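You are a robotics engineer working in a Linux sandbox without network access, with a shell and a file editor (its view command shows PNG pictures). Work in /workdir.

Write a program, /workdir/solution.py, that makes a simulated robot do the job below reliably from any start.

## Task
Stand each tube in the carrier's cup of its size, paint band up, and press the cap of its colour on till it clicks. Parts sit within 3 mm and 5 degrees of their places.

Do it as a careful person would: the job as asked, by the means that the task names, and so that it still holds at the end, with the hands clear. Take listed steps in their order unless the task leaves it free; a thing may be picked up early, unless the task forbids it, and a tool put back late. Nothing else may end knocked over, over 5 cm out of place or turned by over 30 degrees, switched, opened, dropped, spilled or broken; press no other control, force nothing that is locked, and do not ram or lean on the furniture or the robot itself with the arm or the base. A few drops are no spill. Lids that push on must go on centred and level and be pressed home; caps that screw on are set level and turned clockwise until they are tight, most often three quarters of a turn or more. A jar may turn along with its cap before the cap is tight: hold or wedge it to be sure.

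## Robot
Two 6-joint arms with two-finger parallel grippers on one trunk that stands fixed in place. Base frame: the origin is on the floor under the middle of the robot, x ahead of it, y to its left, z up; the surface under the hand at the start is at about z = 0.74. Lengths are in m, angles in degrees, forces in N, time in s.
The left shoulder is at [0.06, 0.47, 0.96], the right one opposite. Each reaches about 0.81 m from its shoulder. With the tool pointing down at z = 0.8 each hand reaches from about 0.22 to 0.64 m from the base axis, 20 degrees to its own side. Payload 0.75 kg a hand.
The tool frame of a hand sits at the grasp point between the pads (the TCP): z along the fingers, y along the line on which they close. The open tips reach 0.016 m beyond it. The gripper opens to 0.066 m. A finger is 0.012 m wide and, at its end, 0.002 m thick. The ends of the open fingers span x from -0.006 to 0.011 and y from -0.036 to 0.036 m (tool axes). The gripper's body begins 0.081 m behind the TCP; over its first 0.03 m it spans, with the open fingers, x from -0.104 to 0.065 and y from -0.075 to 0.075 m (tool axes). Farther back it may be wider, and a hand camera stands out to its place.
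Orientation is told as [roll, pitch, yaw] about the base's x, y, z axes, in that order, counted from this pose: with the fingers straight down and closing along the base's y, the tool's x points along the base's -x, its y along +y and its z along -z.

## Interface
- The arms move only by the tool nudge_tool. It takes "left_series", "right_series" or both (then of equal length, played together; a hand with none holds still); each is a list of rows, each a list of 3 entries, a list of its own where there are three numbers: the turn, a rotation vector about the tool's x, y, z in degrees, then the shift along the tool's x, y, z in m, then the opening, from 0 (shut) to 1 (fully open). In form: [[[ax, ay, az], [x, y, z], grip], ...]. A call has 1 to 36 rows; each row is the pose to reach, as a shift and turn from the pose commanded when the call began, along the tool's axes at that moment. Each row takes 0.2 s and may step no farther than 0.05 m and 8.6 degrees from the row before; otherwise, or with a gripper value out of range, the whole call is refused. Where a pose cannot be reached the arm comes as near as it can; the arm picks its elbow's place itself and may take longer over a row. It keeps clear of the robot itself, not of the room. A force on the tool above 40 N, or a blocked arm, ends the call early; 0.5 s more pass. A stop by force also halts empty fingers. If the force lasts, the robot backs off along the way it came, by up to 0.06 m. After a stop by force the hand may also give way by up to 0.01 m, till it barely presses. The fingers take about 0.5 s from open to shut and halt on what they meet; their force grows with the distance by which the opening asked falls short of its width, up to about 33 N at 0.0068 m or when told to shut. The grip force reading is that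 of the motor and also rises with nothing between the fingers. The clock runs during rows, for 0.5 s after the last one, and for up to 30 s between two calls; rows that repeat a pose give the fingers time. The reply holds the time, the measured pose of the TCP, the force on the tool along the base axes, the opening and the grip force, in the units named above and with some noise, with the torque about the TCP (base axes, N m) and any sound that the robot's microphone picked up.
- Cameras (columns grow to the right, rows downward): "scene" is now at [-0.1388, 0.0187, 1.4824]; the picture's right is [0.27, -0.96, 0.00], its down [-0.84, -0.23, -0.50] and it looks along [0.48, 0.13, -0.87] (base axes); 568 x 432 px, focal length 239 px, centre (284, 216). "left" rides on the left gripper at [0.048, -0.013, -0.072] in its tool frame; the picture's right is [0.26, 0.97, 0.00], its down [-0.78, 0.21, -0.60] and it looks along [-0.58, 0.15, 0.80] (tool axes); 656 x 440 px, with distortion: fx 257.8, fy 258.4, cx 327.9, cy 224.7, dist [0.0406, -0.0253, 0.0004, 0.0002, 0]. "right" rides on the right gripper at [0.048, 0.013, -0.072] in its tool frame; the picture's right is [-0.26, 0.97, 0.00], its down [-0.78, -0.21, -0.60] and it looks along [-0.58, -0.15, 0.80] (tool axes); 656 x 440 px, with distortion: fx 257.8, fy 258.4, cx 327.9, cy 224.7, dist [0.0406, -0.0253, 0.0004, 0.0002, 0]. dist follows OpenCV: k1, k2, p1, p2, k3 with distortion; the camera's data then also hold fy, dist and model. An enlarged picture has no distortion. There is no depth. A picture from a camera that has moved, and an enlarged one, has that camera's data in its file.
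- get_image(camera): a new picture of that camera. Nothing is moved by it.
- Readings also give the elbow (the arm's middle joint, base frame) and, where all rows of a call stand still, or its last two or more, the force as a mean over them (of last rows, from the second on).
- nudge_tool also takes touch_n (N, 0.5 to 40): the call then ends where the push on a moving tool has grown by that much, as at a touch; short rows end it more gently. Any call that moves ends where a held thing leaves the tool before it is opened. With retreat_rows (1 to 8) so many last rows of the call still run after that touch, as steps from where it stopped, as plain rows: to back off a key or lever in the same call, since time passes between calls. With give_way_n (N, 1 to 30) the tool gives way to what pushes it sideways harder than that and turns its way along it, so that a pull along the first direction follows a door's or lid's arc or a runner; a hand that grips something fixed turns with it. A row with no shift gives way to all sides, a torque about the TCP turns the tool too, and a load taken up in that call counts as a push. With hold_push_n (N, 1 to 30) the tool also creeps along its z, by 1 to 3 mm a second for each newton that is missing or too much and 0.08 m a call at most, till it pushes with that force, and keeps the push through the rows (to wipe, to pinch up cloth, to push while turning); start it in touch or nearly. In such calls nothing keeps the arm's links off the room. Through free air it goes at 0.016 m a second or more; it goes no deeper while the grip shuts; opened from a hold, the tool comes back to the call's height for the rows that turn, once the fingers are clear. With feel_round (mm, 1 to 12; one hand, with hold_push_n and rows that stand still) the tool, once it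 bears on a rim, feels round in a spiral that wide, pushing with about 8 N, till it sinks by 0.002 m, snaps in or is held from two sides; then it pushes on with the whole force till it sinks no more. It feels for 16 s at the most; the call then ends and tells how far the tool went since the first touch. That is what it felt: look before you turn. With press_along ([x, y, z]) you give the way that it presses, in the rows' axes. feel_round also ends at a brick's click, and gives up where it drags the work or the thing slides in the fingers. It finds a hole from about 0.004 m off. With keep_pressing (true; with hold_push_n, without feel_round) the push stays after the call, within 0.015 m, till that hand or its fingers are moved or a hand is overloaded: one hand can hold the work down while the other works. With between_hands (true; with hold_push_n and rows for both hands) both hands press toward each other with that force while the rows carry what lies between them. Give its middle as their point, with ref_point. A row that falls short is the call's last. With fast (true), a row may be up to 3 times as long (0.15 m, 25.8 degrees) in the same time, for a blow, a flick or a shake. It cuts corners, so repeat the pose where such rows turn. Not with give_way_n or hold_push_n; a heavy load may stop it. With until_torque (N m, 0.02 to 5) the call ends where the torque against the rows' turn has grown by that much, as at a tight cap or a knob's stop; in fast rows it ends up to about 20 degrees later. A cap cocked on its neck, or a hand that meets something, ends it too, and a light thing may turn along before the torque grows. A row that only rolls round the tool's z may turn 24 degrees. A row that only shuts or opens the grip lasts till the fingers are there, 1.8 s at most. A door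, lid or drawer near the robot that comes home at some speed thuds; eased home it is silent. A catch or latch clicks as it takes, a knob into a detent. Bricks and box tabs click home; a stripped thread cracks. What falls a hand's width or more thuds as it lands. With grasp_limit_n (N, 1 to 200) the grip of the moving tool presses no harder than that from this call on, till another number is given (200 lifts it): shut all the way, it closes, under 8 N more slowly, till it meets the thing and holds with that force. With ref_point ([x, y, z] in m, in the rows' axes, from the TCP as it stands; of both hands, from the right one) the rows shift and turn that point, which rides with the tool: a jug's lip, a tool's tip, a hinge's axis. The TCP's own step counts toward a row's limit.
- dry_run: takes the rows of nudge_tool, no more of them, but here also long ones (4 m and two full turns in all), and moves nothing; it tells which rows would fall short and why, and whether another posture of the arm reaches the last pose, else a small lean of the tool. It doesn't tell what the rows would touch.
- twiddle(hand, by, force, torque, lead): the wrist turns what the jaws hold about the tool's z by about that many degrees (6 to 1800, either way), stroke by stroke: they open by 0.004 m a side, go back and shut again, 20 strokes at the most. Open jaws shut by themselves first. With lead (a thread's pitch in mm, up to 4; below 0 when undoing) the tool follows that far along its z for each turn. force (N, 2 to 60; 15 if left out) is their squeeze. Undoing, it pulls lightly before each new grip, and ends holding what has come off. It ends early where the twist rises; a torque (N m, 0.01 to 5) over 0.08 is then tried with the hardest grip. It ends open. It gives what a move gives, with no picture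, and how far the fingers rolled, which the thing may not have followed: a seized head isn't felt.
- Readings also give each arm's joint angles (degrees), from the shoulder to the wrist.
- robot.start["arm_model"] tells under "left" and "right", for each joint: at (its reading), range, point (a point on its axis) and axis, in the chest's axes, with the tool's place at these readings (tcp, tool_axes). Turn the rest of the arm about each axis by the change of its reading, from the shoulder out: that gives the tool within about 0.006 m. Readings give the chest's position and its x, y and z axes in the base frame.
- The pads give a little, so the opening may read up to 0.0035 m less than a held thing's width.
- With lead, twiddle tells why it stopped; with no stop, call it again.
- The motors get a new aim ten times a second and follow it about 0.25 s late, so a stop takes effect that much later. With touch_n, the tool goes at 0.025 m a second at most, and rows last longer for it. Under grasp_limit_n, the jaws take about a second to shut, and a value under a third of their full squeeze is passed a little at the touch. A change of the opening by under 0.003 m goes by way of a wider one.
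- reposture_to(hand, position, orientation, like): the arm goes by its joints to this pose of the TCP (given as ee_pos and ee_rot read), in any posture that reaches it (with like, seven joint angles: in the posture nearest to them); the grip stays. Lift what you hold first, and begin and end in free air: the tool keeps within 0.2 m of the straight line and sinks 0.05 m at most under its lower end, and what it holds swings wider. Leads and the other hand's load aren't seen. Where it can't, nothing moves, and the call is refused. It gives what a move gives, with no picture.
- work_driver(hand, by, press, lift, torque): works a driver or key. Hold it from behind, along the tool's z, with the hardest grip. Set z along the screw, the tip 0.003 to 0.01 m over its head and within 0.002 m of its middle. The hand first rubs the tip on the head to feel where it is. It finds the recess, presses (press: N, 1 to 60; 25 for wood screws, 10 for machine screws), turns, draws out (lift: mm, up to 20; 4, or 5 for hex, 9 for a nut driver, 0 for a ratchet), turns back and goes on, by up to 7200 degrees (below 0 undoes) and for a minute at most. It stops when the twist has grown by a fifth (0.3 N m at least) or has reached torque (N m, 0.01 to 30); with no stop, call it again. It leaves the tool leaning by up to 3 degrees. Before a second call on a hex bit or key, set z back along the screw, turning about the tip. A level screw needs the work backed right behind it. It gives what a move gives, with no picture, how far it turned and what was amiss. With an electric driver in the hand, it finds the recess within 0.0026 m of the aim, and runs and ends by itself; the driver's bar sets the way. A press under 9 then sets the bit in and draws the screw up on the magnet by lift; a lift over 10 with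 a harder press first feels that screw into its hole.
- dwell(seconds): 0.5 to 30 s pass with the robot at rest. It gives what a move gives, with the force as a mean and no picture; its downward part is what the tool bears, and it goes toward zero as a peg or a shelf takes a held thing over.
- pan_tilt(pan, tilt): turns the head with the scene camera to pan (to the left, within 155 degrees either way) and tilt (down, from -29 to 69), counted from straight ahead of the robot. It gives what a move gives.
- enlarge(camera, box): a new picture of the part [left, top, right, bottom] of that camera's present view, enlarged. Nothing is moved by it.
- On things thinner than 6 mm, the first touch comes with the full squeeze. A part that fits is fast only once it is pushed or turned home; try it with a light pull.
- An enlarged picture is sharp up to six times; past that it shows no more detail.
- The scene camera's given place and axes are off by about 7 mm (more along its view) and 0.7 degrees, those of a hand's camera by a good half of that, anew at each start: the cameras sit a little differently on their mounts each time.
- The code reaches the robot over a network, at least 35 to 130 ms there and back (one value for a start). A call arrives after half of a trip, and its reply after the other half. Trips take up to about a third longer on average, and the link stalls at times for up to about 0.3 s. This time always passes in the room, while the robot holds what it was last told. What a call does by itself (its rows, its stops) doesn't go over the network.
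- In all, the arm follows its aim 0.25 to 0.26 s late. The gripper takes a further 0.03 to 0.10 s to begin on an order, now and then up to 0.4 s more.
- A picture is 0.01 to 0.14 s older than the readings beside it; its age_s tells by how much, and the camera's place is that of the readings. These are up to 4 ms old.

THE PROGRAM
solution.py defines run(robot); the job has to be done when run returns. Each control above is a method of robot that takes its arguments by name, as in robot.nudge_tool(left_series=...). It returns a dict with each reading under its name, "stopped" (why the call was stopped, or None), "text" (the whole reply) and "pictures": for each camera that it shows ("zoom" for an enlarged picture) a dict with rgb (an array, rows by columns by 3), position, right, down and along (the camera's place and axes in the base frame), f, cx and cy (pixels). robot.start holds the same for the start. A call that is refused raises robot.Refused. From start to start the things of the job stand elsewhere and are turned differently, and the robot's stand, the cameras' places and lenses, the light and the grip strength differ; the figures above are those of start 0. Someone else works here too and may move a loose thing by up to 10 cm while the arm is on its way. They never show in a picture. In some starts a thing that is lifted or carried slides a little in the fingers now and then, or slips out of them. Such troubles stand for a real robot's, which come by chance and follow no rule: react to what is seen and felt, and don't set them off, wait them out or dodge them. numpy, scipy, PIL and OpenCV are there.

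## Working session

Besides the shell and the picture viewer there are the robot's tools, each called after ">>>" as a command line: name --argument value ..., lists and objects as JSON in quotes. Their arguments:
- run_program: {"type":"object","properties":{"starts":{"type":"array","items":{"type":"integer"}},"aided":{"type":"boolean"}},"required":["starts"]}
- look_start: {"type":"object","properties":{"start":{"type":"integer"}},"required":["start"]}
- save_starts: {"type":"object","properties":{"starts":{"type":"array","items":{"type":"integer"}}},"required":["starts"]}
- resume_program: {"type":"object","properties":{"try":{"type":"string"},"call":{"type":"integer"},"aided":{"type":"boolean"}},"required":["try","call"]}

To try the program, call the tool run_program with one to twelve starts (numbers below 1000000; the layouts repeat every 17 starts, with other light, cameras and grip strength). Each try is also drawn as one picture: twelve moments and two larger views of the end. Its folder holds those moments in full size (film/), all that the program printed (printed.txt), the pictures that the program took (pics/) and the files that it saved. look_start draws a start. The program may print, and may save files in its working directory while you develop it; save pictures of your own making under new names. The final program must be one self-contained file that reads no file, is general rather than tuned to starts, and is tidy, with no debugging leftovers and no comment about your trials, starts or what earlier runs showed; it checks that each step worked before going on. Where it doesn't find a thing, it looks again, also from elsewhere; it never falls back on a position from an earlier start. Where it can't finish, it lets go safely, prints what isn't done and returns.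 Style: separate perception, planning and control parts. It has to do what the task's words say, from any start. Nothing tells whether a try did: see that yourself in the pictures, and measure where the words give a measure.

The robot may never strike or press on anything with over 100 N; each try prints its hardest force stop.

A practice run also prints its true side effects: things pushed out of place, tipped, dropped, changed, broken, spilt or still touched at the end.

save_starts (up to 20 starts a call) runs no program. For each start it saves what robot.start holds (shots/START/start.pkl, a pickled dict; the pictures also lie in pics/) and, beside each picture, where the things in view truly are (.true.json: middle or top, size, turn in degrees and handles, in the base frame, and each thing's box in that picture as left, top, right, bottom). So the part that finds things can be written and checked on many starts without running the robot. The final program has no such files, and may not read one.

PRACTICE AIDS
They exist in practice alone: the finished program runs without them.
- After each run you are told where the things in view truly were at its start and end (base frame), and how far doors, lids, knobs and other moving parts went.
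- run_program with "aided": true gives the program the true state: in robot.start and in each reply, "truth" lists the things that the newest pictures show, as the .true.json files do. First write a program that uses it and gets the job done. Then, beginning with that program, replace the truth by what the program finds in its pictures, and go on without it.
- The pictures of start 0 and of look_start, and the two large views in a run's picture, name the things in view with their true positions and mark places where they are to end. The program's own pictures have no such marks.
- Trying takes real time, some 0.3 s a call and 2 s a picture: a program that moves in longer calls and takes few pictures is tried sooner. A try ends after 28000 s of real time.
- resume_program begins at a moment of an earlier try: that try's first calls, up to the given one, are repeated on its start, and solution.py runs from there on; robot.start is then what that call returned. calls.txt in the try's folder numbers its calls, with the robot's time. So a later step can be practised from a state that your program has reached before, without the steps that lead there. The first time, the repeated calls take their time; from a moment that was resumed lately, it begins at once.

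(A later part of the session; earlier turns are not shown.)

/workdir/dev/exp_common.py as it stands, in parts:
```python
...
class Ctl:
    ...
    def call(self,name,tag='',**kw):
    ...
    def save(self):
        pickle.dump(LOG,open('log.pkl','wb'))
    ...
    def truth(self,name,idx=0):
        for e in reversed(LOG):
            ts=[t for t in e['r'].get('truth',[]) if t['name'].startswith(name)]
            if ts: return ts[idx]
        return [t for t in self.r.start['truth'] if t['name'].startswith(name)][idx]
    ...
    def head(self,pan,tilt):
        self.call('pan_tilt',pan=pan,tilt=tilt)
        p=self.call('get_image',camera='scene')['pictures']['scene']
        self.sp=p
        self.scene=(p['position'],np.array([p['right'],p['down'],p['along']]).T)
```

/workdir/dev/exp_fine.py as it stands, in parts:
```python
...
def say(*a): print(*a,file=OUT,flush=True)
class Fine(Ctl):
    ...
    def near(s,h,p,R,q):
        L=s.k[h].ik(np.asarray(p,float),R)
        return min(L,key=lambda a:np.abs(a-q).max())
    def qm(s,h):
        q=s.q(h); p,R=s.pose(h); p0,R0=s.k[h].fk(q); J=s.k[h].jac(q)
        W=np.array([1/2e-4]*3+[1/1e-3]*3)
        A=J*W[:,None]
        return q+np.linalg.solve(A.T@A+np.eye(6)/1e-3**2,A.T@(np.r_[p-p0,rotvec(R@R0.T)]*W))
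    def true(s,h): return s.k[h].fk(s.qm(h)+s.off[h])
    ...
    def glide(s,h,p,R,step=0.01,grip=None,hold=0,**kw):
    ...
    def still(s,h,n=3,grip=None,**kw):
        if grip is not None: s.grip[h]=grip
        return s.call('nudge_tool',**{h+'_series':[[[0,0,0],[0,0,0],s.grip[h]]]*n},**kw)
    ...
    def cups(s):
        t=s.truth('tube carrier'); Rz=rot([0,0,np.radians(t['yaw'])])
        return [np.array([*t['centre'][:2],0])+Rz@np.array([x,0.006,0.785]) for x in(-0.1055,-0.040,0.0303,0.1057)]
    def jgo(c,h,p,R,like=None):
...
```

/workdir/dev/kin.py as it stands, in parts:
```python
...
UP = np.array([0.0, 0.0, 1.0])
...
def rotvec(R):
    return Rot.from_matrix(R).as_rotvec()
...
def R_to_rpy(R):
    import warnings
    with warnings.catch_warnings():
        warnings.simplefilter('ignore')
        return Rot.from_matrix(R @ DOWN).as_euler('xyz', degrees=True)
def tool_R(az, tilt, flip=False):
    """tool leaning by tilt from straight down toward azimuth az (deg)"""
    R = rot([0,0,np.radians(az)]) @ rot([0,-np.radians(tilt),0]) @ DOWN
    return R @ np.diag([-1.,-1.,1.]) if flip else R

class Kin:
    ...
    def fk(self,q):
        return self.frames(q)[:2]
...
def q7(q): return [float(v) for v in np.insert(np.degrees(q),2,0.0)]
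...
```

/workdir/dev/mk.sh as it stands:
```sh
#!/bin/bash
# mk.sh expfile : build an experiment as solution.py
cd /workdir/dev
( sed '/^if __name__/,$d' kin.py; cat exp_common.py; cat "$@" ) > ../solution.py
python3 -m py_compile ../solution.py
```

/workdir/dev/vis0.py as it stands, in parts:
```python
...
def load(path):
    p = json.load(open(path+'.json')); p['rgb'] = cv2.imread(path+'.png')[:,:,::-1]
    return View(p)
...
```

```bash
cd /workdir; R=$(ls -d runs/*|tail -1); cat $R/out.txt | sed 's/np.float64//g' | cut -c1-330; ls $R/pics | grep png | tr '\n' ' '
```

```text
  jgo [5.6, 12.8, 0.0, 137.9, -99.2, -34.0, 48.4]
  settle [(1.3), (0.7)] [ 0.1  0.1 -0.4]
  settle [(3.8)] [ 1.  -0.3  0.6]
11 at cap [ 0.3835 -0.3274  0.7607] F [-13.6, -11.2, 24.8] w 0.0659 0.2 []
13 gripped [ 0.3838 -0.3253  0.7617] F [0.0, 0.3, 1.1] w 0.0464 0.1 ['stops so far: 1, the hardest at 40 N', 'stopped in row 1 (right hand): the force on the tool passed its limit at 40 N (the readings are from after the stop); the commanded pose is now the measured one']
       end cap [0.38, -0.327, 0.75] 134.0 0
15 lifted [ 0.3805 -0.3271  0.8627] F [-1.0, 0.2, -3.5] w 0.0289 32.8 ['stops so far: 1, the hardest at 40 N']
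       end cap [0.379, -0.33, 0.851] 133.0 1
  jgo [6.0, -11.9, 0.0, 127.4, 45.3, 50.4, -84.8]
  jgo [60.2, 40.0, 0.0, 58.3, -1.1, 42.3, 1.8]
  jgo [13.0, 24.0, 0.0, 109.3, -121.2, -61.7, 52.7]
  settle [(2.6), (2.7), (2.9), (3.1)] [-0.  -0.  -0.1]
38 hover [0.3995 0.0999 0.91  ] F [2.9, 7.7, -0.2] w 0.0285 33.2 ['stops so far: 1, the hardest at 40 N']
       end cap [0.396, 0.096, 0.899] 125.0 2
       red banded tube [0.399, 0.101, 0.813] -123.0 0
d [-0.00350999 -0.00386671 -0.0110102 ]
  settle [(2.3), (0.6)] [-0.1  0.3 -0. ]
41 hover [0.003, 0, 0] [0.405  0.1044 0.9051] F [-3.5, -6.3, -0.4] w 0.0285 32.6 ['stops so far: 1, the hardest at 40 N']
       end cap [0.401, 0.101, 0.894] 125.0 2
       red banded tube [0.399, 0.101, 0.813] -123.0 0
44 touch [0.4074 0.1081 0.8999] F [-0.2, 0.0, 2.3] w 0.0285 33.2 ['stops so far: 1, the hardest at 40 N', "stopped in row 10 (right hand): the force on the tool changed by as much as was asked; the commanded pose now lies on the row's line, as far along as the tool got"]
       end cap [0.403, 0.105, 0.889] 125.0 2
       red banded tube [0.399, 0.101, 0.813] -123.0 0
  settle [(6.1), (1.8), (2.1), (2.4)] [-0.1  0.4  0.2]
49 hover [0, 0.002, 0] [0.4002 0.1065 0.906 ] F [-0.4, -0.8, -2.8] w 0.0285 33.5 ['stops so far: 1, the hardest at 40 N']
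       end cap [0.397, 0.103, 0.895] 125.0 3
       red banded tube [0.399, 0.1, 0.813] -123.0 0
52 touch [0.4036 0.1072 0.8989] F [-1.4, -3.4, 1.8] w 0.0285 32.8 ['stops so far: 1, the hardest at 40 N', "stopped in row 12 (right hand): the force on the tool changed by as much as was asked; the commanded pose now lies on the row's line, as far along as the tool got"]
       end cap [0.4, 0.104, 0.888] 125.0 3
       red banded tube [0.399, 0.101, 0.813] -123.0 0
  settle [(7.6), (4.1), (1.1), (2.3)] [ 0.3 -0.3 -0.1]
57 hover [0, 0, 0] [0.4038 0.1048 0.9074] F [-2.5, -2.1, 1.3] w 0.0285 32.9 ['stops so far: 1, the hardest at 40 N']
       end cap [0.4, 0.101, 0.897] 125.0 3
       red banded tube [0.399, 0.1, 0.813] -123.0 0
60 touch [0.4028 0.1047 0.8829] F [0.7, 2.1, 3.1] w 0.0285 32.9 ['stops so far: 1, the hardest at 40 N']
       end cap [0.399, 0.101, 0.872] 126.0 3
       red banded tube [0.399, 0.101, 0.813] -123.0 0
62 push 8 [0.4039 0.1067 0.8827] F [0.0, -0.8, 8.3] w 0.0285 32.8 ['stops so far: 1, the hardest at 40 N']
       end cap [0.4, 0.103, 0.872] 126.0 3
       red banded tube [0.399, 0.101, 0.813] -122.0 1
64 push 12 [0.4043 0.1078 0.8813] F [-3.1, -5.5, 12.1] w 0.0285 33.1 ['heard: snap', 'stops so far: 1, the hardest at 40 N']
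       end cap [0.4, 0.104, 0.871] 127.0 2
       red banded tube [0.4, 0.102, 0.813] -121.0 2
66 push 16 [0.4058 0.1096 0.88  ] F [-3.3, -7.4, 16.6] w 0.0281 32.9 ['stops so far: 1, the hardest at 40 N']
       end cap [0.4, 0.105, 0.871] 127.0 3
       red banded tube [0.4, 0.102, 0.813] -121.0 2
68 push 20 [0.4075 0.1115 0.8779] F [-1.3, -7.7, 19.3] w 0.0265 32.9 ['stops so far: 1, the hardest at 40 N']
       end cap [0.401, 0.105, 0.871] 127.0 3
       red banded tube [0.4, 0.102, 0.813] -121.0 2
70 push 25 [0.4095 0.1151 0.8723] F [-0.5, -3.4, 20.8] w 0.0254 33.1 ['stops so far: 1, the hardest at 40 N']
       end cap [0.4, 0.105, 0.871] 127.0 2
       red banded tube [0.4, 0.102, 0.813] -121.0 2
72 push 30 [0.4103 0.1165 0.8469] F [0.9, 0.8, 21.8] w 0.0191 32.3 ['stops so far: 1, the hardest at 40 N']
       end cap [0.397, 0.101, 0.871] 128.0 2
       red banded tube [0.398, 0.101, 0.813] -119.0 1
74 open [0.4006 0.1001 0.7949] F [-0.5, -0.4, 0.3] w 0.053 0.0 ['stops so far: 1, the hardest at 40 N']
       end cap [0.399, 0.1, 0.871] 128.0 0
       red banded tube [0.399, 0.1, 0.813] -119.0 0
76 up [0.3976 0.099  0.8391] F [-0.5, -0.5, -2.1] w 0.053 0.1 ['stops so far: 1, the hardest at 40 N']
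       end cap [0.399, 0.1, 0.871] 128.0 0
       red banded tube [0.399, 0.1, 0.813] -119.0 0
044_scene.png 053_right.png 056_right.png 059_right.png 086_right.png 087_zoom.png 090_zoom.png 091_zoom.png 094_zoom.png 099_zoom.png 100_zoom.png 103_zoom.png 108_zoom.png 109_zoom.png 112_zoom.png 114_zoom.png 116_zoom.png 119_zoom.png 121_zoom.png 123_zoom.png 126_zoom.png 128_zoom.png 130_zoom.png 
```

```bash
cd /workdir/dev; cat > e7.py <<'E'
def run(robot):
    c=Fine(robot); rng=np.random.default_rng(1)
    out=[]
    c.jgo('left',[0.3,0.35,1.0],tool_R(-20,0))
    for h,p,R in (('right',[0.399,0.1,0.91],tool_R(58,40)),('right',[0.45,-0.1,0.88],tool_R(45,0)),('right',[0.68,-0.15,0.88],tool_R(28,55)),('right',[0.45,-0.1,0.88],tool_R(45,75))):
        k=c.k[h]
        c.jgo(h,p,R)
        q0=c.near(h,p,R,c.qm(h)); qc=q0.copy()
        c.call('reposture_to',hand=h,position=list(p),orientation=R_to_rpy(R).tolist(),like=q7(qc))
        for i in range(50):
            qn=q0+np.radians(rng.uniform(-1,1,6)*[0.7,1.3,1.0,0.8,0.8,0.8])
            p0,R0=k.fk(qc); p1,R1=k.fk(qn)
            mode=i%3
            fr=[[1],[.25,.5,.75,1],[1,1,1,1]][mode]
            rows=[[(f*np.degrees(rotvec(R0.T@R1))).tolist(),(f*R0.T@(p1-p0)).tolist(),1.0] for f in fr]
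            qb=c.qm(h)
            c.call('nudge_tool',**{h+'_series':rows})
            qc=qn; qa=c.qm(h)
            c.call('dwell',seconds=1)
            out.append((mode,qc,qb,qa,c.qm(h),c.last[h+'_contact_force'],c.last[h+'_moment']))
    pickle.dump(out,open('steps.pkl','wb'))
E
./mk.sh exp_fine.py e7.py
```

```text
(no output)
```

>>> run_program --starts '[0,5]' --aided true

```text
start 0: the program ran to its end; ended at 597 s after 417 calls; force stops 0; side effects: none; picture: runs/009_start0/film.png
truly, at the start (base frame, m): tube carrier middle [0.391, 0.06, 0.763], turned -93.0 degrees; yellow banded tube middle [0.34, 0.392, 0.766], turned -90.0 degrees; red banded tube middle [0.34, 0.264, 0.77], turned -90.0 degrees; blue banded tube middle [0.34, 0.456, 0.773], turned -90.0 degrees; green banded tube middle [0.34, 0.328, 0.777], turned -90.0 degrees; end cap middle [0.335, -0.129, 0.75], turned 92.0 degrees; end cap middle [0.383, -0.328, 0.75], turned 136.0 degrees; end cap middle [0.283, -0.054, 0.75], turned -11.0 degrees; end cap middle [0.533, -0.067, 0.75], turned 142.0 degrees
truly, at the end (base frame, m): tube carrier middle [0.391, 0.06, 0.763], turned -93.0 degrees; yellow banded tube middle [0.34, 0.392, 0.766], turned -90.0 degrees; red banded tube middle [0.34, 0.264, 0.77], turned -90.0 degrees; blue banded tube middle [0.34, 0.456, 0.773], turned -90.0 degrees; green banded tube middle [0.34, 0.328, 0.777], turned -90.0 degrees; end cap middle [0.335, -0.129, 0.75], turned 92.0 degrees; end cap middle [0.383, -0.328, 0.75], turned 136.0 degrees; end cap middle [0.283, -0.054, 0.75], turned -11.0 degrees; end cap middle [0.533, -0.067, 0.75], turned 142.0 degrees; supply carton middle [0.745, -0.41, 0.79],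 turned -94.0 degrees

start 5: the program ran to its end; ended at 579 s after 417 calls; force stops 0; side effects: none; picture: runs/009_start5/film.png
truly, at the start (base frame, m): tube carrier middle [0.502, 0.023, 0.763], turned -31.0 degrees; yellow banded tube middle [0.34, 0.392, 0.766], turned -90.0 degrees; red banded tube middle [0.34, 0.264, 0.77], turned -90.0 degrees; blue banded tube middle [0.34, 0.456, 0.773], turned -90.0 degrees; green banded tube middle [0.34, 0.328, 0.777], turned -90.0 degrees; end cap middle [0.453, -0.182, 0.75], turned -70.0 degrees; end cap middle [0.279, -0.193, 0.75], turned -157.0 degrees; end cap middle [0.268, -0.126, 0.75], turned 115.0 degrees; end cap middle [0.304, -0.036, 0.75], turned -22.0 degrees
truly, at the end (base frame, m): tube carrier middle [0.502, 0.023, 0.763], turned -31.0 degrees; yellow banded tube middle [0.34, 0.392, 0.766], turned -90.0 degrees; red banded tube middle [0.34, 0.264, 0.77], turned -90.0 degrees; blue banded tube middle [0.34, 0.456, 0.773], turned -90.0 degrees; green banded tube middle [0.34, 0.328, 0.777], turned -90.0 degrees; end cap middle [0.453, -0.182, 0.75], turned -70.0 degrees; end cap middle [0.279, -0.193, 0.75], turned -157.0 degrees; end cap middle [0.268, -0.126, 0.75], turned 115.0 degrees; end cap middle [0.304, -0.036, 0.75], turned -22.0 degrees; supply carton middle [0.745, -0.41, 0.79], turned -94.0 degrees
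```

```bash
cd /workdir/dev; python3 - <<'E'
import pickle,glob,numpy as np
from kin import *
np.set_printoptions(precision=2,suppress=True,linewidth=200)
for f in sorted(glob.glob('../runs/*/steps.pkl'))[-2:]:
  o=pickle.load(open(f,'rb')); print(f)
  for b in range(4):
    L=o[b*50:b*50+50]; mode=np.array([e[0] for e in L])
    qc,qb,qa,qd=[np.degrees([e[i] for e in L]) for i in(1,2,3,4)]
    print(qc.mean(0).round(0), 'creep rms',np.sqrt(((qd-qa)**2).mean(0)))
    for j in (0,1,2,4):
        best=None
        for s in np.arange(-2.5,1,0.02):
            for d in np.arange(0,1.3,0.02):
                pr=np.clip(qb[:,j],qc[:,j]-s-d,qc[:,j]-s+d); e=pr-qd[:,j]
                v=np.mean(e**2)
                if best is None or v<best[0]: best=(v,s,d,e,pr)
        v,s,d,e,pr=best; sg=np.sign(pr-qb[:,j])
        print('   j',j,'sag %.2f band %.2f rms %.3f'%(s,d,np.sqrt(v)),'overshoot by mode',np.array([-(e*sg)[(mode==m)&(sg!=0)].mean() for m in range(3)]),'rms by mode',np.array([np.sqrt((e[mode==m]**2).mean()) for m in range(3)]))
E
```

```text
../runs/009_start0/steps.pkl
[60. 42. 63. -2. 35.  3.] creep rms [0.03 0.04 0.08 0.11 0.05 0.07]
   j 0 sag 0.04 band 0.30 rms 0.062 overshoot by mode [-0.    0.03 -0.02] rms by mode [0.07 0.06 0.05]
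   j 1 sag -1.50 band 0.78 rms 0.106 overshoot by mode [-0.01 -0.03  0.01] rms by mode [0.08 0.08 0.15]
   j 2 sag -0.34 band 0.32 rms 0.326 overshoot by mode [ 0.04  0.03 -0.05] rms by mode [0.39 0.21 0.35]
   j 4 sag -0.50 band 0.22 rms 0.325 overshoot by mode [-0.08  0.02  0.06] rms by mode [0.36 0.25 0.35]
[43. 42. 61.  0. 78. -2.] creep rms [0.03 0.04 0.08 0.05 0.07 0.04]
   j 0 sag 0.02 band 0.32 rms 0.073 overshoot by mode [ 0.06 -0.05 -0.02] rms by mode [0.09 0.07 0.06]
   j 1 sag -1.38 band 0.74 rms 0.118 overshoot by mode [ 0.02  0.02 -0.05] rms by mode [0.09 0.16 0.09]
   j 2 sag -0.48 band 0.20 rms 0.333 overshoot by mode [-0.1   0.11  0.02] rms by mode [0.31 0.31 0.38]
   j 4 sag -0.08 band 0.00 rms 0.296 overshoot by mode [ 0.04 -0.1   0.06] rms by mode [0.25 0.32 0.31]
[27. 47. 67.  4. 11. -5.] creep rms [0.03 0.04 0.08 0.2  0.07 0.12]
   j 0 sag 0.00 band 0.32 rms 0.059 overshoot by mode [ 0.02  0.01 -0.02] rms by mode [0.06 0.05 0.07]
   j 1 sag -1.30 band 0.84 rms 0.108 overshoot by mode [-0.02  0.    0.01] rms by mode [0.1  0.1  0.12]
   j 2 sag -0.68 band 0.42 rms 0.307 overshoot by mode [-0.15  0.06  0.13] rms by mode [0.35 0.24 0.32]
   j 4 sag -0.30 band 0.12 rms 0.313 overshoot by mode [-0.07  0.05 -0.  ] rms by mode [0.37 0.25 0.31]
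[ 43.  29. 122.  -3. -46.   2.] creep rms [0.05 0.04 0.05 0.1  0.08 0.05]
   j 0 sag 0.06 band 0.26 rms 0.148 overshoot by mode [ 0.    0.01 -0.01] rms by mode [0.15 0.09 0.19]
   j 1 sag -1.12 band 0.62 rms 0.135 overshoot by mode [ 0.07 -0.04 -0.04] rms by mode [0.15 0.12 0.12]
   j 2 sag -0.34 band 0.36 rms 0.144 overshoot by mode [-0.04  0.02  0.  ] rms by mode [0.15 0.12 0.16]
   j 4 sag -0.34 band 0.10 rms 0.202 overshoot by mode [-0.03 -0.02  0.06] rms by mode [0.18 0.16 0.26]
../runs/009_start5/steps.pkl
[60. 42. 63. -2. 35.  3.] creep rms [0.03 0.04 0.07 0.06 0.12 0.05]
   j 0 sag 0.06 band 0.30 rms 0.063 overshoot by mode [ 0.02  0.02 -0.01] rms by mode [0.08 0.04 0.06]
   j 1 sag -1.42 band 0.74 rms 0.128 overshoot by mode [-0.04  0.04 -0.01] rms by mode [0.14 0.13 0.11]
   j 2 sag -0.60 band 0.36 rms 0.246 overshoot by mode [-0.07 -0.05  0.13] rms by mode [0.25 0.2  0.29]
   j 4 sag -0.28 band 0.08 rms 0.226 overshoot by mode [ 0.01  0.04 -0.03] rms by mode [0.22 0.22 0.24]
[43. 42. 61.  0. 78. -2.] creep rms [0.04 0.03 0.06 0.05 0.09 0.05]
   j 0 sag 0.02 band 0.34 rms 0.074 overshoot by mode [ 0.04 -0.02 -0.01] rms by mode [0.09 0.07 0.05]
   j 1 sag -1.34 band 0.90 rms 0.088 overshoot by mode [-0.03 -0.    0.1 ] rms by mode [0.05 0.08 0.12]
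   j 2 sag -0.46 band 0.32 rms 0.221 overshoot by mode [-0.    0.    0.01] rms by mode [0.24 0.19 0.22]
   j 4 sag -0.14 band 0.12 rms 0.243 overshoot by mode [-0.01 -0.03  0.04] rms by mode [0.26 0.26 0.2 ]
[27. 47. 67.  4. 11. -5.] creep rms [0.03 0.04 0.06 0.17 0.07 0.12]
   j 0 sag -0.02 band 0.30 rms 0.075 overshoot by mode [ 0.03 -0.03 -0.02] rms by mode [0.1  0.04 0.06]
   j 1 sag -1.38 band 0.84 rms 0.096 overshoot by mode [-0.08  0.05  0.01] rms by mode [0.1  0.11 0.07]
   j 2 sag -0.60 band 0.40 rms 0.251 overshoot by mode [-0.02 -0.02  0.06] rms by mode [0.24 0.21 0.29]
   j 4 sag -0.26 band 0.00 rms 0.246 overshoot by mode [ 0.1  -0.07 -0.02] rms by mode [0.26 0.24 0.24]
[ 43.  29. 122.  -3. -46.   2.] creep rms [0.04 0.04 0.05 0.13 0.07 0.06]
   j 0 sag 0.04 band 0.34 rms 0.088 overshoot by mode [-0.04 -0.01  0.09] rms by mode [0.06 0.09 0.11]
   j 1 sag -1.06 band 0.62 rms 0.130 overshoot by mode [-0.01 -0.04  0.05] rms by mode [0.13 0.09 0.16]
   j 2 sag -0.42 band 0.46 rms 0.126 overshoot by mode [-0.01  0.04 -0.04] rms by mode [0.12 0.09 0.16]
   j 4 sag -0.30 band 0.12 rms 0.216 overshoot by mode [-0.1   0.04  0.12] rms by mode [0.23 0.23 0.18]
```

```bash
cd /workdir/dev; python3 - <<'E'
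import pickle,glob,numpy as np
from kin import *
import matplotlib; 
E
python3 - <<'E'
import pickle,glob,numpy as np,sys
sys.path.insert(0,'/workdir/dev')
from kin import *
np.set_printoptions(precision=2,suppress=True,linewidth=220)
f=sorted(glob.glob('/workdir/runs/*/steps.pkl'))[-2]
o=pickle.load(open(f,'rb'))
L=o[50:100]
qc,qb,qa,qd=[np.degrees([e[i] for e in L]) for i in(1,2,3,4)]
for i in range(30):
    print(L[i][0],'dcmd',(qc[i]-qc[i-1])[[1,2,4]],'dq',(qd[i]-qb[i])[[1,2,4]],'lag',(qc[i]-qd[i])[[1,2,4]])
E
```

```text
0 dcmd [ 0.55 -0.26  0.12] dq [ 0.04  0.52 -0.42] lag [-0.49 -0.5   0.25]
1 dcmd [-0.24  0.56 -0.06] dq [ 0.18  0.51 -0.09] lag [-0.91 -0.45  0.27]
2 dcmd [-0.54 -0.88  0.42] dq [-0.06 -0.3   0.72] lag [-1.39 -1.03 -0.03]
0 dcmd [-0.51 -0.38  0.54] dq [-0.06 -0.69  0.74] lag [-1.84 -0.71 -0.23]
1 dcmd [ 0.02  0.86 -1.46] dq [-0.04 -0.01 -1.25] lag [-1.79  0.16 -0.44]
2 dcmd [1.35 0.33 0.34] dq [ 0.04  1.37 -0.59] lag [-0.48 -0.88  0.5 ]
0 dcmd [-1.17  0.   -0.17] dq [-0.03 -0.06  0.31] lag [-1.62 -0.82  0.02]
1 dcmd [ 0.3  -0.62  0.48] dq [-0.02 -1.3   1.11] lag [-1.29 -0.15 -0.61]
2 dcmd [ 1.39 -0.43  0.06] dq [ 0.76 -0.03 -0.61] lag [-0.66 -0.55  0.06]
0 dcmd [-0.76  0.2  -0.03] dq [-0.   -0.06  0.35] lag [-1.42 -0.29 -0.32]
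1 dcmd [-1.13  0.9   0.68] dq [-0.64  1.11  0.02] lag [-1.9  -0.5   0.34]
2 dcmd [ 1.01 -0.78 -0.87] dq [-0.04 -0.25 -0.48] lag [-0.85 -1.02 -0.04]
0 dcmd [-0.23  0.21 -0.41] dq [ 0.02 -0.76  0.23] lag [-1.1  -0.05 -0.68]
1 dcmd [ 1.25 -0.37  1.1 ] dq [ 0.95 -0.12  0.39] lag [-0.81 -0.3   0.03]
2 dcmd [-0.93  0.06 -0.9 ] dq [-0.03  0.01 -0.51] lag [-1.7  -0.25 -0.36]
0 dcmd [ 0.42 -0.    0.25] dq [ 0.06 -0.11 -0.11] lag [-1.34 -0.15 -0.01]
1 dcmd [-0.45 -0.22  0.87] dq [-0.07  0.1   0.71] lag [-1.72 -0.47  0.15]
2 dcmd [-0.49  0.88 -1.  ] dq [-0.22  0.8  -0.93] lag [-1.99 -0.4   0.08]
0 dcmd [0.19 0.53 0.47] dq [-0.07  0.22  0.52] lag [-1.73 -0.09  0.03]
1 dcmd [-0.37  0.04  0.41] dq [-0.04  0.19  0.33] lag [-2.06 -0.24  0.1 ]
2 dcmd [ 0.6  -1.15 -0.9 ] dq [-0.01 -0.88 -0.69] lag [-1.45 -0.51 -0.1 ]
0 dcmd [-0.13  0.23 -0.05] dq [-0.   -0.04 -0.22] lag [-1.58 -0.24  0.06]
1 dcmd [1.06 0.22 0.95] dq [0.13 0.13 0.89] lag [-0.64 -0.15  0.12]
2 dcmd [-1.06 -1.01 -0.47] dq [-0.02 -1.    0.31] lag [-1.69 -0.15 -0.67]
0 dcmd [0.42 0.57 0.45] dq [-0.01  0.19  0.17] lag [-1.26  0.23 -0.39]
1 dcmd [ 0.93 -0.53 -0.87] dq [ 0.44  0.01 -0.69] lag [-0.77 -0.31 -0.56]
2 dcmd [ 0.03 -0.31  0.65] dq [ 0.05 -0.1   0.12] lag [-0.79 -0.52 -0.03]
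0 dcmd [0.1  0.52 0.39] dq [0.04 0.1  0.47] lag [-0.74 -0.1  -0.12]
1 dcmd [-0.62  1.08 -0.54] dq [ 0.02  1.13 -0.67] lag [-1.39 -0.15  0.02]
2 dcmd [ 0.47  0.2  -0.4 ] dq [-0.03  1.06 -1.03] lag [-0.88 -1.01  0.65]Traceback (most recent call last):
  File "<stdin>", line 3, in <module>
ModuleNotFoundError: No module named 'matplotlib'
```

```bash
cd /workdir/dev; cat > e7.py <<'E'
def run(robot):
    c=Fine(robot); rng=np.random.default_rng(1)
    out=[]
    c.jgo('left',[0.3,0.35,1.0],tool_R(-20,0))
    for h,p,R in (('right',[0.399,0.1,0.91],tool_R(58,40)),('right',[0.45,-0.1,0.88],tool_R(45,0)),('right',[0.68,-0.15,0.88],tool_R(28,55)),('right',[0.45,-0.1,0.88],tool_R(45,75))):
        k=c.k[h]
        c.jgo(h,p,R)
        q0=c.near(h,p,R,c.qm(h)); qc=q0.copy()
        c.call('reposture_to',hand=h,position=list(p),orientation=R_to_rpy(R).tolist(),like=q7(qc))
        for i in range(30):
            qn=q0+np.radians(rng.uniform(-1,1,6)*[0.7,1.3,1.0,0.8,0.8,0.8])
            p1,R1=k.fk(qn)
            qb=c.qm(h)
            c.call('reposture_to',hand=h,position=p1.tolist(),orientation=R_to_rpy(R1).tolist(),like=q7(qn))
            qc=qn; qa=c.qm(h)
            out.append((0,qc,qb,qa,qa,c.last[h+'_contact_force'],c.last[h+'_moment']))
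    pickle.dump(out,open('steps.pkl','wb'))
E
./mk.sh exp_fine.py e7.py
cat > an7.py <<'E'
import pickle,glob,numpy as np
from kin import *
np.set_printoptions(precision=2,suppress=True,linewidth=200)
for f in sorted(glob.glob('../runs/*/steps.pkl'))[-1:]:
  o=pickle.load(open(f,'rb')); print(f); N=len(o)//4
  for b in range(4):
    L=o[b*N:b*N+N]
    qc,qb,qa,qd=[np.degrees([e[i] for e in L]) for i in(1,2,3,4)]
    txt=''
    for j in range(6):
        best=None
        for s in np.arange(-2.5,1,0.02):
            for d in np.arange(0,1.3,0.02):
                pr=np.clip(qb[:,j],qc[:,j]-s-d,qc[:,j]-s+d); e=pr-qd[:,j]
                v=np.mean(e**2)
                if best is None or v<best[0]: best=(v,s,d,e,pr)
        v,s,d,e,pr=best
        txt+=' | sag %.2f band %.2f rms %.2f'%(s,d,np.sqrt(v))
    print(qc.mean(0).round(0),txt)
E
```

```text
(no output)
```

>>> run_program --starts '[0]' --aided true

```text
start 0: the program ran to its end; ended at 124 s after 137 calls; force stops 0; side effects: none; picture: runs/010_start0/film.png
truly, at the start (base frame, m): tube carrier middle [0.391, 0.06, 0.763], turned -93.0 degrees; yellow banded tube middle [0.34, 0.392, 0.766], turned -90.0 degrees; red banded tube middle [0.34, 0.264, 0.77], turned -90.0 degrees; blue banded tube middle [0.34, 0.456, 0.773], turned -90.0 degrees; green banded tube middle [0.34, 0.328, 0.777], turned -90.0 degrees; end cap middle [0.335, -0.129, 0.75], turned 92.0 degrees; end cap middle [0.383, -0.328, 0.75], turned 136.0 degrees; end cap middle [0.283, -0.054, 0.75], turned -11.0 degrees; end cap middle [0.533, -0.067, 0.75], turned 142.0 degrees
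truly, at the end (base frame, m): tube carrier middle [0.391, 0.06, 0.763], turned -93.0 degrees; yellow banded tube middle [0.34, 0.392, 0.766], turned -90.0 degrees; red banded tube middle [0.34, 0.264, 0.77], turned -90.0 degrees; blue banded tube middle [0.34, 0.456, 0.773], turned -90.0 degrees; green banded tube middle [0.34, 0.328, 0.777], turned -90.0 degrees; end cap middle [0.335, -0.129, 0.75], turned 92.0 degrees; end cap middle [0.383, -0.328, 0.75], turned 136.0 degrees; end cap middle [0.283, -0.054, 0.75], turned -11.0 degrees; end cap middle [0.533, -0.067, 0.75], turned 142.0 degrees; supply carton middle [0.745, -0.41, 0.79], turned -94.0 degrees
```

```bash
cd /workdir/dev; python3 an7.py
```

```text
../runs/010_start0/steps.pkl
[60. 42. 63. -2. 35.  3.]  | sag 0.00 band 0.36 rms 0.05 | sag -1.50 band 0.98 rms 0.05 | sag -0.54 band 0.42 rms 0.12 | sag -0.02 band 0.12 rms 0.21 | sag -0.36 band 0.12 rms 0.25 | sag -0.06 band 0.16 rms 0.18
[43. 42. 60.  0. 78. -2.]  | sag 0.02 band 0.34 rms 0.06 | sag -1.44 band 0.84 rms 0.06 | sag -0.44 band 0.36 rms 0.12 | sag 0.00 band 0.16 rms 0.14 | sag -0.10 band 0.10 rms 0.17 | sag 0.02 band 0.38 rms 0.13
[27. 47. 67.  4. 11. -5.]  | sag 0.02 band 0.34 rms 0.06 | sag -1.54 band 0.88 rms 0.03 | sag -0.48 band 0.50 rms 0.10 | sag -0.12 band 0.00 rms 0.77 | sag -0.34 band 0.24 rms 0.18 | sag 0.14 band 0.06 rms 0.75
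[ 43.  29. 122.  -3. -46.   2.]  | sag 0.00 band 0.34 rms 0.04 | sag -1.06 band 0.64 rms 0.05 | sag -0.36 band 0.48 rms 0.06 | sag -0.06 band 0.16 rms 0.28 | sag -0.38 band 0.16 rms 0.20 | sag 0.02 band 0.32 rms 0.21
```

```bash
cd /workdir/dev; cat >> exp_fine.py <<'E'
    def settle(s,h,p,R,n=5,tol=0.0007):
        k=s.k[h]; E=[]; B=np.radians([0.32,0.75,0.42,0.12,0.14,0.25]); T=np.radians([.05,.05,.08,.2,.15,.4])
        q=s.qm(h); qt=s.near(h,p,R,q+s.off[h])-s.off[h]
        play=B*np.sign(qt-q); qc=qt+np.radians([0,-1.3,-0.45,0,-0.3,0])+play
        for i in range(n):
            pc,Rc=k.fk(qc)
            s.call('reposture_to',hand=h,position=pc.tolist(),orientation=R_to_rpy(Rc).tolist(),like=q7(qc))
            q1=s.qm(h); pt,Rt=s.true(h); e=np.linalg.norm(pt-p); E.append(round(float(e*1000),1))
            if e<tol or i==n-1: break
            err=qt-q1; want=np.where(np.abs(err)>T,B*np.sign(err),play)
            qc=qc+np.where(np.abs(err)>T,err+want-play,0); play=want
        s.play[h]=play
        say('  settle',E,np.round(np.degrees(rotvec(Rt@R.T)),1))
    def rep(s,h,tag,*names):
        l=s.last; p,R=s.true(h)
        extra=[x[:230] for x in l['text'].split('\n') if not x.startswith(('left_','right_','chest','head','time','left joints','right joints','stopped in row'))]
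        say(s.n,tag,np.round(p,4),'F',l[h+'_contact_force'],'w',l[h+'_gripper_width'],[(t['centre'],t['tilt']) for t in [s.truth(*nm) if isinstance(nm,tuple) else s.truth(nm) for nm in names]],extra)
E
cat > e8.py <<'E'
def run(robot):
    c=Fine(robot); h='left'
    c.head(0,50)
    c.jgo('right',[0.3,-0.3,1.0],tool_R(20,0))
    for name,idx,dia in (('green',3,.035),('red',1,.025)):
        cup=c.cups()[idx]
        T=np.array(c.truth(name)['centre']); g=0.015
        th=75; Rg=tool_R(0,-(90-th)); pg=T+[g,0,0]
        Rp=tool_R(-45,th); L=0.065+g
        c.jgo(h,pg+[0,0,0.15],Rg)
        c.still(h,grip=(dia+0.016)/0.066)
        c.settle(h,pg+[0,0,0.04],Rg,2); c.settle(h,pg,Rg,2)
        c.still(h,5,grip=0); c.rep(h,'gripped',name)
        p,R=c.true(h)
        c.glide(h,p+[0,0,0.2],R)
        c.jgo(h,cup+[0,0,L+0.12],Rp)
        def look(tag):
            c.call('get_image',camera='scene'); c.rep(h,tag,name,'tube carrier')
        for off in ([.004,0,0],[0,.004,0],[-.004,0,0],[0,-.004,0],[0,0,0]):
            cup=c.cups()[idx]
            c.settle(h,cup+off+[0,0,L+0.03],Rp,1)
            c.settle(h,cup+off+[0,0,L+0.008],Rp); look('hover %s cup %s'%(off,cup.round(4)))
            c.glide(h,cup+off+[0,0,L-0.012],Rp,step=0.004,touch_n=5); look('down')
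            t=c.last['time']
            c.still(h,3,hold_push_n=10,feel_round=6,press_along=(c.true(h)[1].T@-UP).tolist()); look('felt %.1f s'%(c.last['time']-t))
            p,R=c.true(h)
            if off!=[0,0,0]: c.glide(h,p+[0,0,0.06],R)
        c.glide(h,p,R)
        c.still(h,3,grip=(dia+0.016)/0.066); c.rep(h,'released',name)
        p,R=c.true(h)
        c.glide(h,p-R[:,2]*0.07+[0,0,0.08],R); look('back')
    c.jgo(h,[0.3,0.3,1.05],tool_R(-20,0))
    c.save()
E
./mk.sh exp_fine.py e8.py
```

```text
(no output)
```

>>> run_program --starts '[0]' --aided true

```text
start 0: the program ran to its end; ended at 334 s after 155 calls; force stops 0; side effects: none; picture: runs/011_start0/film.png
truly, at the start (base frame, m): tube carrier middle [0.391, 0.06, 0.763], turned -93.0 degrees; yellow banded tube middle [0.34, 0.392, 0.766], turned -90.0 degrees; red banded tube middle [0.34, 0.264, 0.77], turned -90.0 degrees; blue banded tube middle [0.34, 0.456, 0.773], turned -90.0 degrees; green banded tube middle [0.34, 0.328, 0.777], turned -90.0 degrees; end cap middle [0.335, -0.129, 0.75], turned 92.0 degrees; end cap middle [0.383, -0.328, 0.75], turned 136.0 degrees; end cap middle [0.283, -0.054, 0.75], turned -11.0 degrees; end cap middle [0.533, -0.067, 0.75], turned 142.0 degrees
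truly, at the end (base frame, m): tube carrier middle [0.38, 0.073, 0.763], turned -95.0 degrees; yellow banded tube middle [0.34, 0.392, 0.766], turned -90.0 degrees; red banded tube middle [0.438, 0.068, 0.778], turned -139.0 degrees; blue banded tube middle [0.34, 0.456, 0.773], turned -90.0 degrees; green banded tube middle [0.43, -0.077, 0.783], turned -127.0 degrees; end cap middle [0.335, -0.129, 0.75], turned 92.0 degrees; end cap middle [0.383, -0.328, 0.75], turned 136.0 degrees; end cap middle [0.283, -0.054, 0.75], turned -11.0 degrees; end cap middle [0.533, -0.067, 0.75], turned 142.0 degrees
   STOP 26  stopped in row 6 (left hand): the force on the tool changed by as much as was asked; the commanded pose now lies on the row's line, as far along as the tool got
   STOP 50  stopped in row 5 (left hand): the force on the tool changed by as much as was asked; the commanded pose now lies on the row's line, as far along as the tool got
   STOP 102  stopped in row 6 (left hand): the force on the tool changed by as much as was asked; the commanded pose now lies on the row's line, as far along as the tool got
   STOP 110  stopped in row 5 (left hand): the force on the tool changed by as much as was asked; the commanded pose now lies on the row's line, as far along as the tool got
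   STOP 122  stopped in row 6 (left hand): the force on the tool changed by as much as was asked; the commanded pose now lies on the row's line, as far along as the tool got
   STOP 142  stopped in row 6 (left hand): the force on the tool changed by as much as was asked; the commanded pose now lies on the row's line, as far along as the tool got
```

```bash
cd /workdir; R=$(ls -d runs/*|tail -1); cat $R/out.txt | sed 's/np.float64//g' | cut -c1-420
```

```text
  jgo [35.4, -11.6, 0.0, 113.6, 0.1, 77.0, 15.5]
  jgo [22.3, 8.4, 0.0, 106.6, 4.7, 78.9, 17.5]
  settle [3.2, 1.6] [-0.1  0.3 -0.2]
  settle [2.9, 1.5] [-0.3 -0.1  0.2]
12 gripped [0.3536 0.3272 0.7761] F [2.2, -0.4, 6.0] w 0.032 [([0.34, 0.328, 0.777], 90)] []
  jgo [62.8, 25.4, 0.0, 100.3, 42.9, -24.7, -39.0]
  settle [6.0] [0.6 0.5 0.1]
  settle [6.2, 2.0, 2.1, 3.1, 1.4] [ 0.2 -0.6 -0.3]
25 hover [0.004, 0, 0] cup [ 0.3915 -0.0459  0.785 ] [ 0.3956 -0.0466  0.8742] F [0.7, -0.6, -0.8] w 0.032 [([0.394, -0.045, 0.861], 1), ([0.391, 0.06, 0.763], 0)] []
27 down [ 0.393  -0.0464  0.8588] F [0.5, -1.0, -2.5] w 0.032 [([0.391, -0.045, 0.846], 0), ([0.391, 0.06, 0.763], 0)] []
29 felt 19.8 s [ 0.3917 -0.047   0.8238] F [-3.1, 7.7, 9.8] w 0.0312 [([0.388, -0.044, 0.813], 0), ([0.388, 0.062, 0.763], 0)] ['the left tool went since the first touch: [-0.0018, -0.0009, -0.0024]']
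  settle [5.8] [0.5 0.4 0. ]
  settle [5.9, 1.2, 0.8, 1.3, 0.4] [ 0.6 -0.1  0. ]
37 hover [0, 0.004, 0] cup [ 0.3846 -0.0419  0.785 ] [ 0.3845 -0.0381  0.8727] F [-1.5, 4.6, -1.2] w 0.0312 [([0.381, -0.034, 0.862], 4), ([0.386, 0.064, 0.763], 0)] []
39 down [ 0.3852 -0.0407  0.8596] F [-2.1, 2.3, 2.5] w 0.0312 [([0.382, -0.037, 0.849], 5), ([0.386, 0.064, 0.763], 0)] []
41 felt 20.6 s [ 0.3855 -0.0432  0.8223] F [1.1, -1.4, 6.7] w 0.0308 [([0.38, -0.039, 0.813], 0), ([0.382, 0.067, 0.763], 0)] ['the left tool went since the first touch: [-0.0011, -0.0003, -0.0024]']
  settle [5.4] [0.5 0.2 0. ]
  settle [5.0, 1.9, 1.0, 0.9, 0.5] [-0.1  0.2  0. ]
49 hover [-0.004, 0, 0] cup [ 0.3778 -0.0338  0.785 ] [ 0.3737 -0.0334  0.8727] F [-0.5, 0.0, -5.5] w 0.0308 [([0.369, -0.028, 0.864], 2), ([0.381, 0.072, 0.763], 0)] []
51 down [ 0.3753 -0.0354  0.8604] F [1.9, -1.9, 0.6] w 0.0308 [([0.37, -0.031, 0.851], 1), ([0.381, 0.072, 0.763], 0)] []
53 felt 17.8 s [ 0.3824 -0.0377  0.8571] F [0.9, -0.6, 5.9] w 0.0308 [([0.377, -0.033, 0.85], 7), ([0.38, 0.072, 0.763], 0)] ['the left tool went since the first touch: [0.0069, -0.0019, -0.0033]']
  settle [5.7] [0.5 0.4 0.1]
  settle [4.9, 2.9, 1.1, 2.5, 1.5] [-0.1  0.1 -0.2]
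61 hover [0, -0.004, 0] cup [ 0.3768 -0.0338  0.785 ] [ 0.3755 -0.0383  0.8736] F [-1.5, 2.4, 0.0] w 0.0304 [([0.37, -0.033, 0.867], 4), ([0.38, 0.072, 0.763], 0)] []
63 down [ 0.3778 -0.0392  0.8581] F [-1.4, 3.3, 3.3] w 0.0304 [([0.372, -0.034, 0.851], 4), ([0.38, 0.072, 0.763], 0)] []
65 felt 17.6 s [ 0.3824 -0.0432  0.8562] F [1.9, -0.1, 5.6] w 0.0304 [([0.377, -0.039, 0.851], 10), ([0.38, 0.072, 0.763], 0)] ['the left tool went since the first touch: [0.0037, -0.0032, -0.0018]']
  settle [6.7] [0.7 0.3 0.1]
  settle [5.5, 1.6, 1.3, 2.5, 1.5] [ 0.1  0.2 -0. ]
73 hover [0, 0, 0] cup [ 0.3768 -0.0338  0.785 ] [ 0.3766 -0.0327  0.8719] F [0.9, -0.3, -1.6] w 0.0304 [([0.371, -0.027, 0.866], 13), ([0.38, 0.072, 0.763], 0)] []
75 down [ 0.378  -0.0342  0.8561] F [-0.9, 3.6, 0.4] w 0.0304 [([0.372, -0.029, 0.851], 12), ([0.38, 0.072, 0.763], 0)] []
77 felt 17.6 s [ 0.3817 -0.0413  0.8539] F [0.6, 0.6, 6.0] w 0.03 [([0.375, -0.035, 0.851], 15), ([0.38, 0.072, 0.763], 0)] ['the left tool went since the first touch: [0.0023, -0.0052, -0.0022]']
79 released [ 0.3814 -0.0399  0.8486] F [0.6, 0.4, 1.7] w 0.0511 [([0.429, -0.077, 0.784], 116)] []
81 back [0.3342 0.0104 0.9409] F [2.8, -4.3, -2.2] w 0.0511 [([0.429, -0.077, 0.784], 116), ([0.38, 0.072, 0.763], 0)] []
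  jgo [30.7, 13.8, 0.0, 100.7, 6.9, 78.8, 25.2]
  settle [2.8, 1.2] [ 0.1  0.2 -0.2]
  settle [2.7, 1.0] [ 0.  -0.1  0.4]
92 gripped [0.3542 0.2634 0.769 ] F [0.8, -1.4, 4.6] w 0.0215 [([0.34, 0.264, 0.77], 90)] []
  jgo [48.9, 5.4, 0.0, 131.2, 6.4, -30.5, -8.8]
  settle [1.0] [ 0.4  0.3 -0.1]
  settle [0.7] [ 0.3 -0.1  0.1]
101 hover [0.004, 0, 0] cup [0.3895 0.1113 0.785 ] [0.3939 0.1118 0.8731] F [-2.5, 2.2, 0.1] w 0.0215 [([0.392, 0.113, 0.858], 1), ([0.38, 0.072, 0.763], 0)] []
103 down [0.3935 0.1087 0.8591] F [0.9, -2.0, -3.9] w 0.0215 [([0.391, 0.111, 0.845], 2), ([0.38, 0.072, 0.763], 0)] []
105 felt 19.6 s [0.3958 0.1068 0.8239] F [-10.7, 7.6, 14.1] w 0.0211 [([0.39, 0.111, 0.813], 1), ([0.38, 0.072, 0.763], 0)] ['the left tool went since the first touch: [0.0018, -0.0018, -0.0038]']
  settle [2.6] [ 0.1  0.1 -0.2]
  settle [0.6] [ 0.3  0.2 -0.3]
109 hover [0, 0.004, 0] cup [0.3895 0.1113 0.785 ] [0.3891 0.1151 0.8725] F [-1.9, 1.7, 0.3] w 0.0207 [([0.385, 0.12, 0.862], 4), ([0.38, 0.072, 0.763], 0)] []
111 down [0.3928 0.1127 0.8621] F [-0.8, -0.2, 0.6] w 0.0207 [([0.388, 0.117, 0.851], 1), ([0.38, 0.072, 0.763], 0)] []
113 felt 17.6 s [0.3958 0.1108 0.8609] F [2.3, -3.9, 5.8] w 0.0207 [([0.39, 0.116, 0.851], 5), ([0.38, 0.073, 0.763], 0)] ['the left tool went since the first touch: [0.0025, -0.0017, -0.0012]']
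  settle [1.4] [ 0.1  0.3 -0. ]
  settle [0.8, 1.8, 1.8, 1.2, 2.3] [-0.1 -0.  -0.3]
121 hover [-0.004, 0, 0] cup [0.3895 0.1123 0.785 ] [0.3852 0.1109 0.8748] F [-0.3, 0.2, -6.1] w 0.0207 [([0.38, 0.117, 0.866], 4), ([0.38, 0.073, 0.763], 0)] []
123 down [0.3871 0.111  0.8605] F [1.9, -1.5, -1.2] w 0.0207 [([0.382, 0.116, 0.851], 3), ([0.38, 0.073, 0.763], 0)] []
125 felt 17.6 s [0.3785 0.1096 0.8594] F [4.7, -0.6, 8.8] w 0.0207 [([0.372, 0.115, 0.851], 1), ([0.38, 0.073, 0.763], 0)] ['the left tool went since the first touch: [-0.009, -0.0017, -0.0013]']
  settle [1.5] [ 0.3 -0.   0.1]
  settle [0.3] [0.1 0.2 0. ]
129 hover [0, -0.004, 0] cup [0.3895 0.1123 0.785 ] [0.3894 0.1084 0.8727] F [-1.5, 2.2, 0.2] w 0.0207 [([0.383, 0.114, 0.865], 1), ([0.38, 0.073, 0.763], 0)] []
131 down [0.3903 0.1067 0.8591] F [-2.2, 2.3, 4.2] w 0.0207 [([0.384, 0.112, 0.851], 2), ([0.38, 0.073, 0.763], 0)] []
133 felt 17.4 s [0.3975 0.1046 0.8563] F [0.9, 0.1, 7.6] w 0.0207 [([0.392, 0.11, 0.85], 9), ([0.38, 0.073, 0.763], 0)] ['the left tool went since the first touch: [0.0065, -0.0015, -0.0027]']
  settle [1.1] [0.2 0.  0.1]
  settle [1.1, 1.1, 3.3, 2.4, 1.6] [-0.5  0.4  0.5]
141 hover [0, 0, 0] cup [0.3895 0.1123 0.785 ] [0.3894 0.1118 0.8745] F [0.0, 1.0, -4.6] w 0.0207 [([0.383, 0.117, 0.869], 11), ([0.38, 0.073, 0.763], 0)] []
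143 down [0.3898 0.1107 0.8576] F [1.5, -1.1, -0.4] w 0.0207 [([0.384, 0.116, 0.851], 11), ([0.38, 0.073, 0.763], 0)] []
145 felt 17.6 s [0.3932 0.1086 0.8556] F [4.3, -1.9, 5.2] w 0.0203 [([0.386, 0.115, 0.851], 15), ([0.38, 0.073, 0.763], 0)] ['the left tool went since the first touch: [0.0032, -0.0022, -0.0016]']
147 released [0.3858 0.1087 0.8464] F [1.2, 0.3, 1.0] w 0.041 [([0.438, 0.068, 0.778], 114)] []
149 back [0.335 0.158 0.94 ] F [2.6, -1.2, -3.5] w 0.041 [([0.438, 0.068, 0.778], 114), ([0.38, 0.073, 0.763], 0)] []
  jgo [35.4, -12.8, 0.0, 105.5, -0.9, 87.2, 12.0]
```

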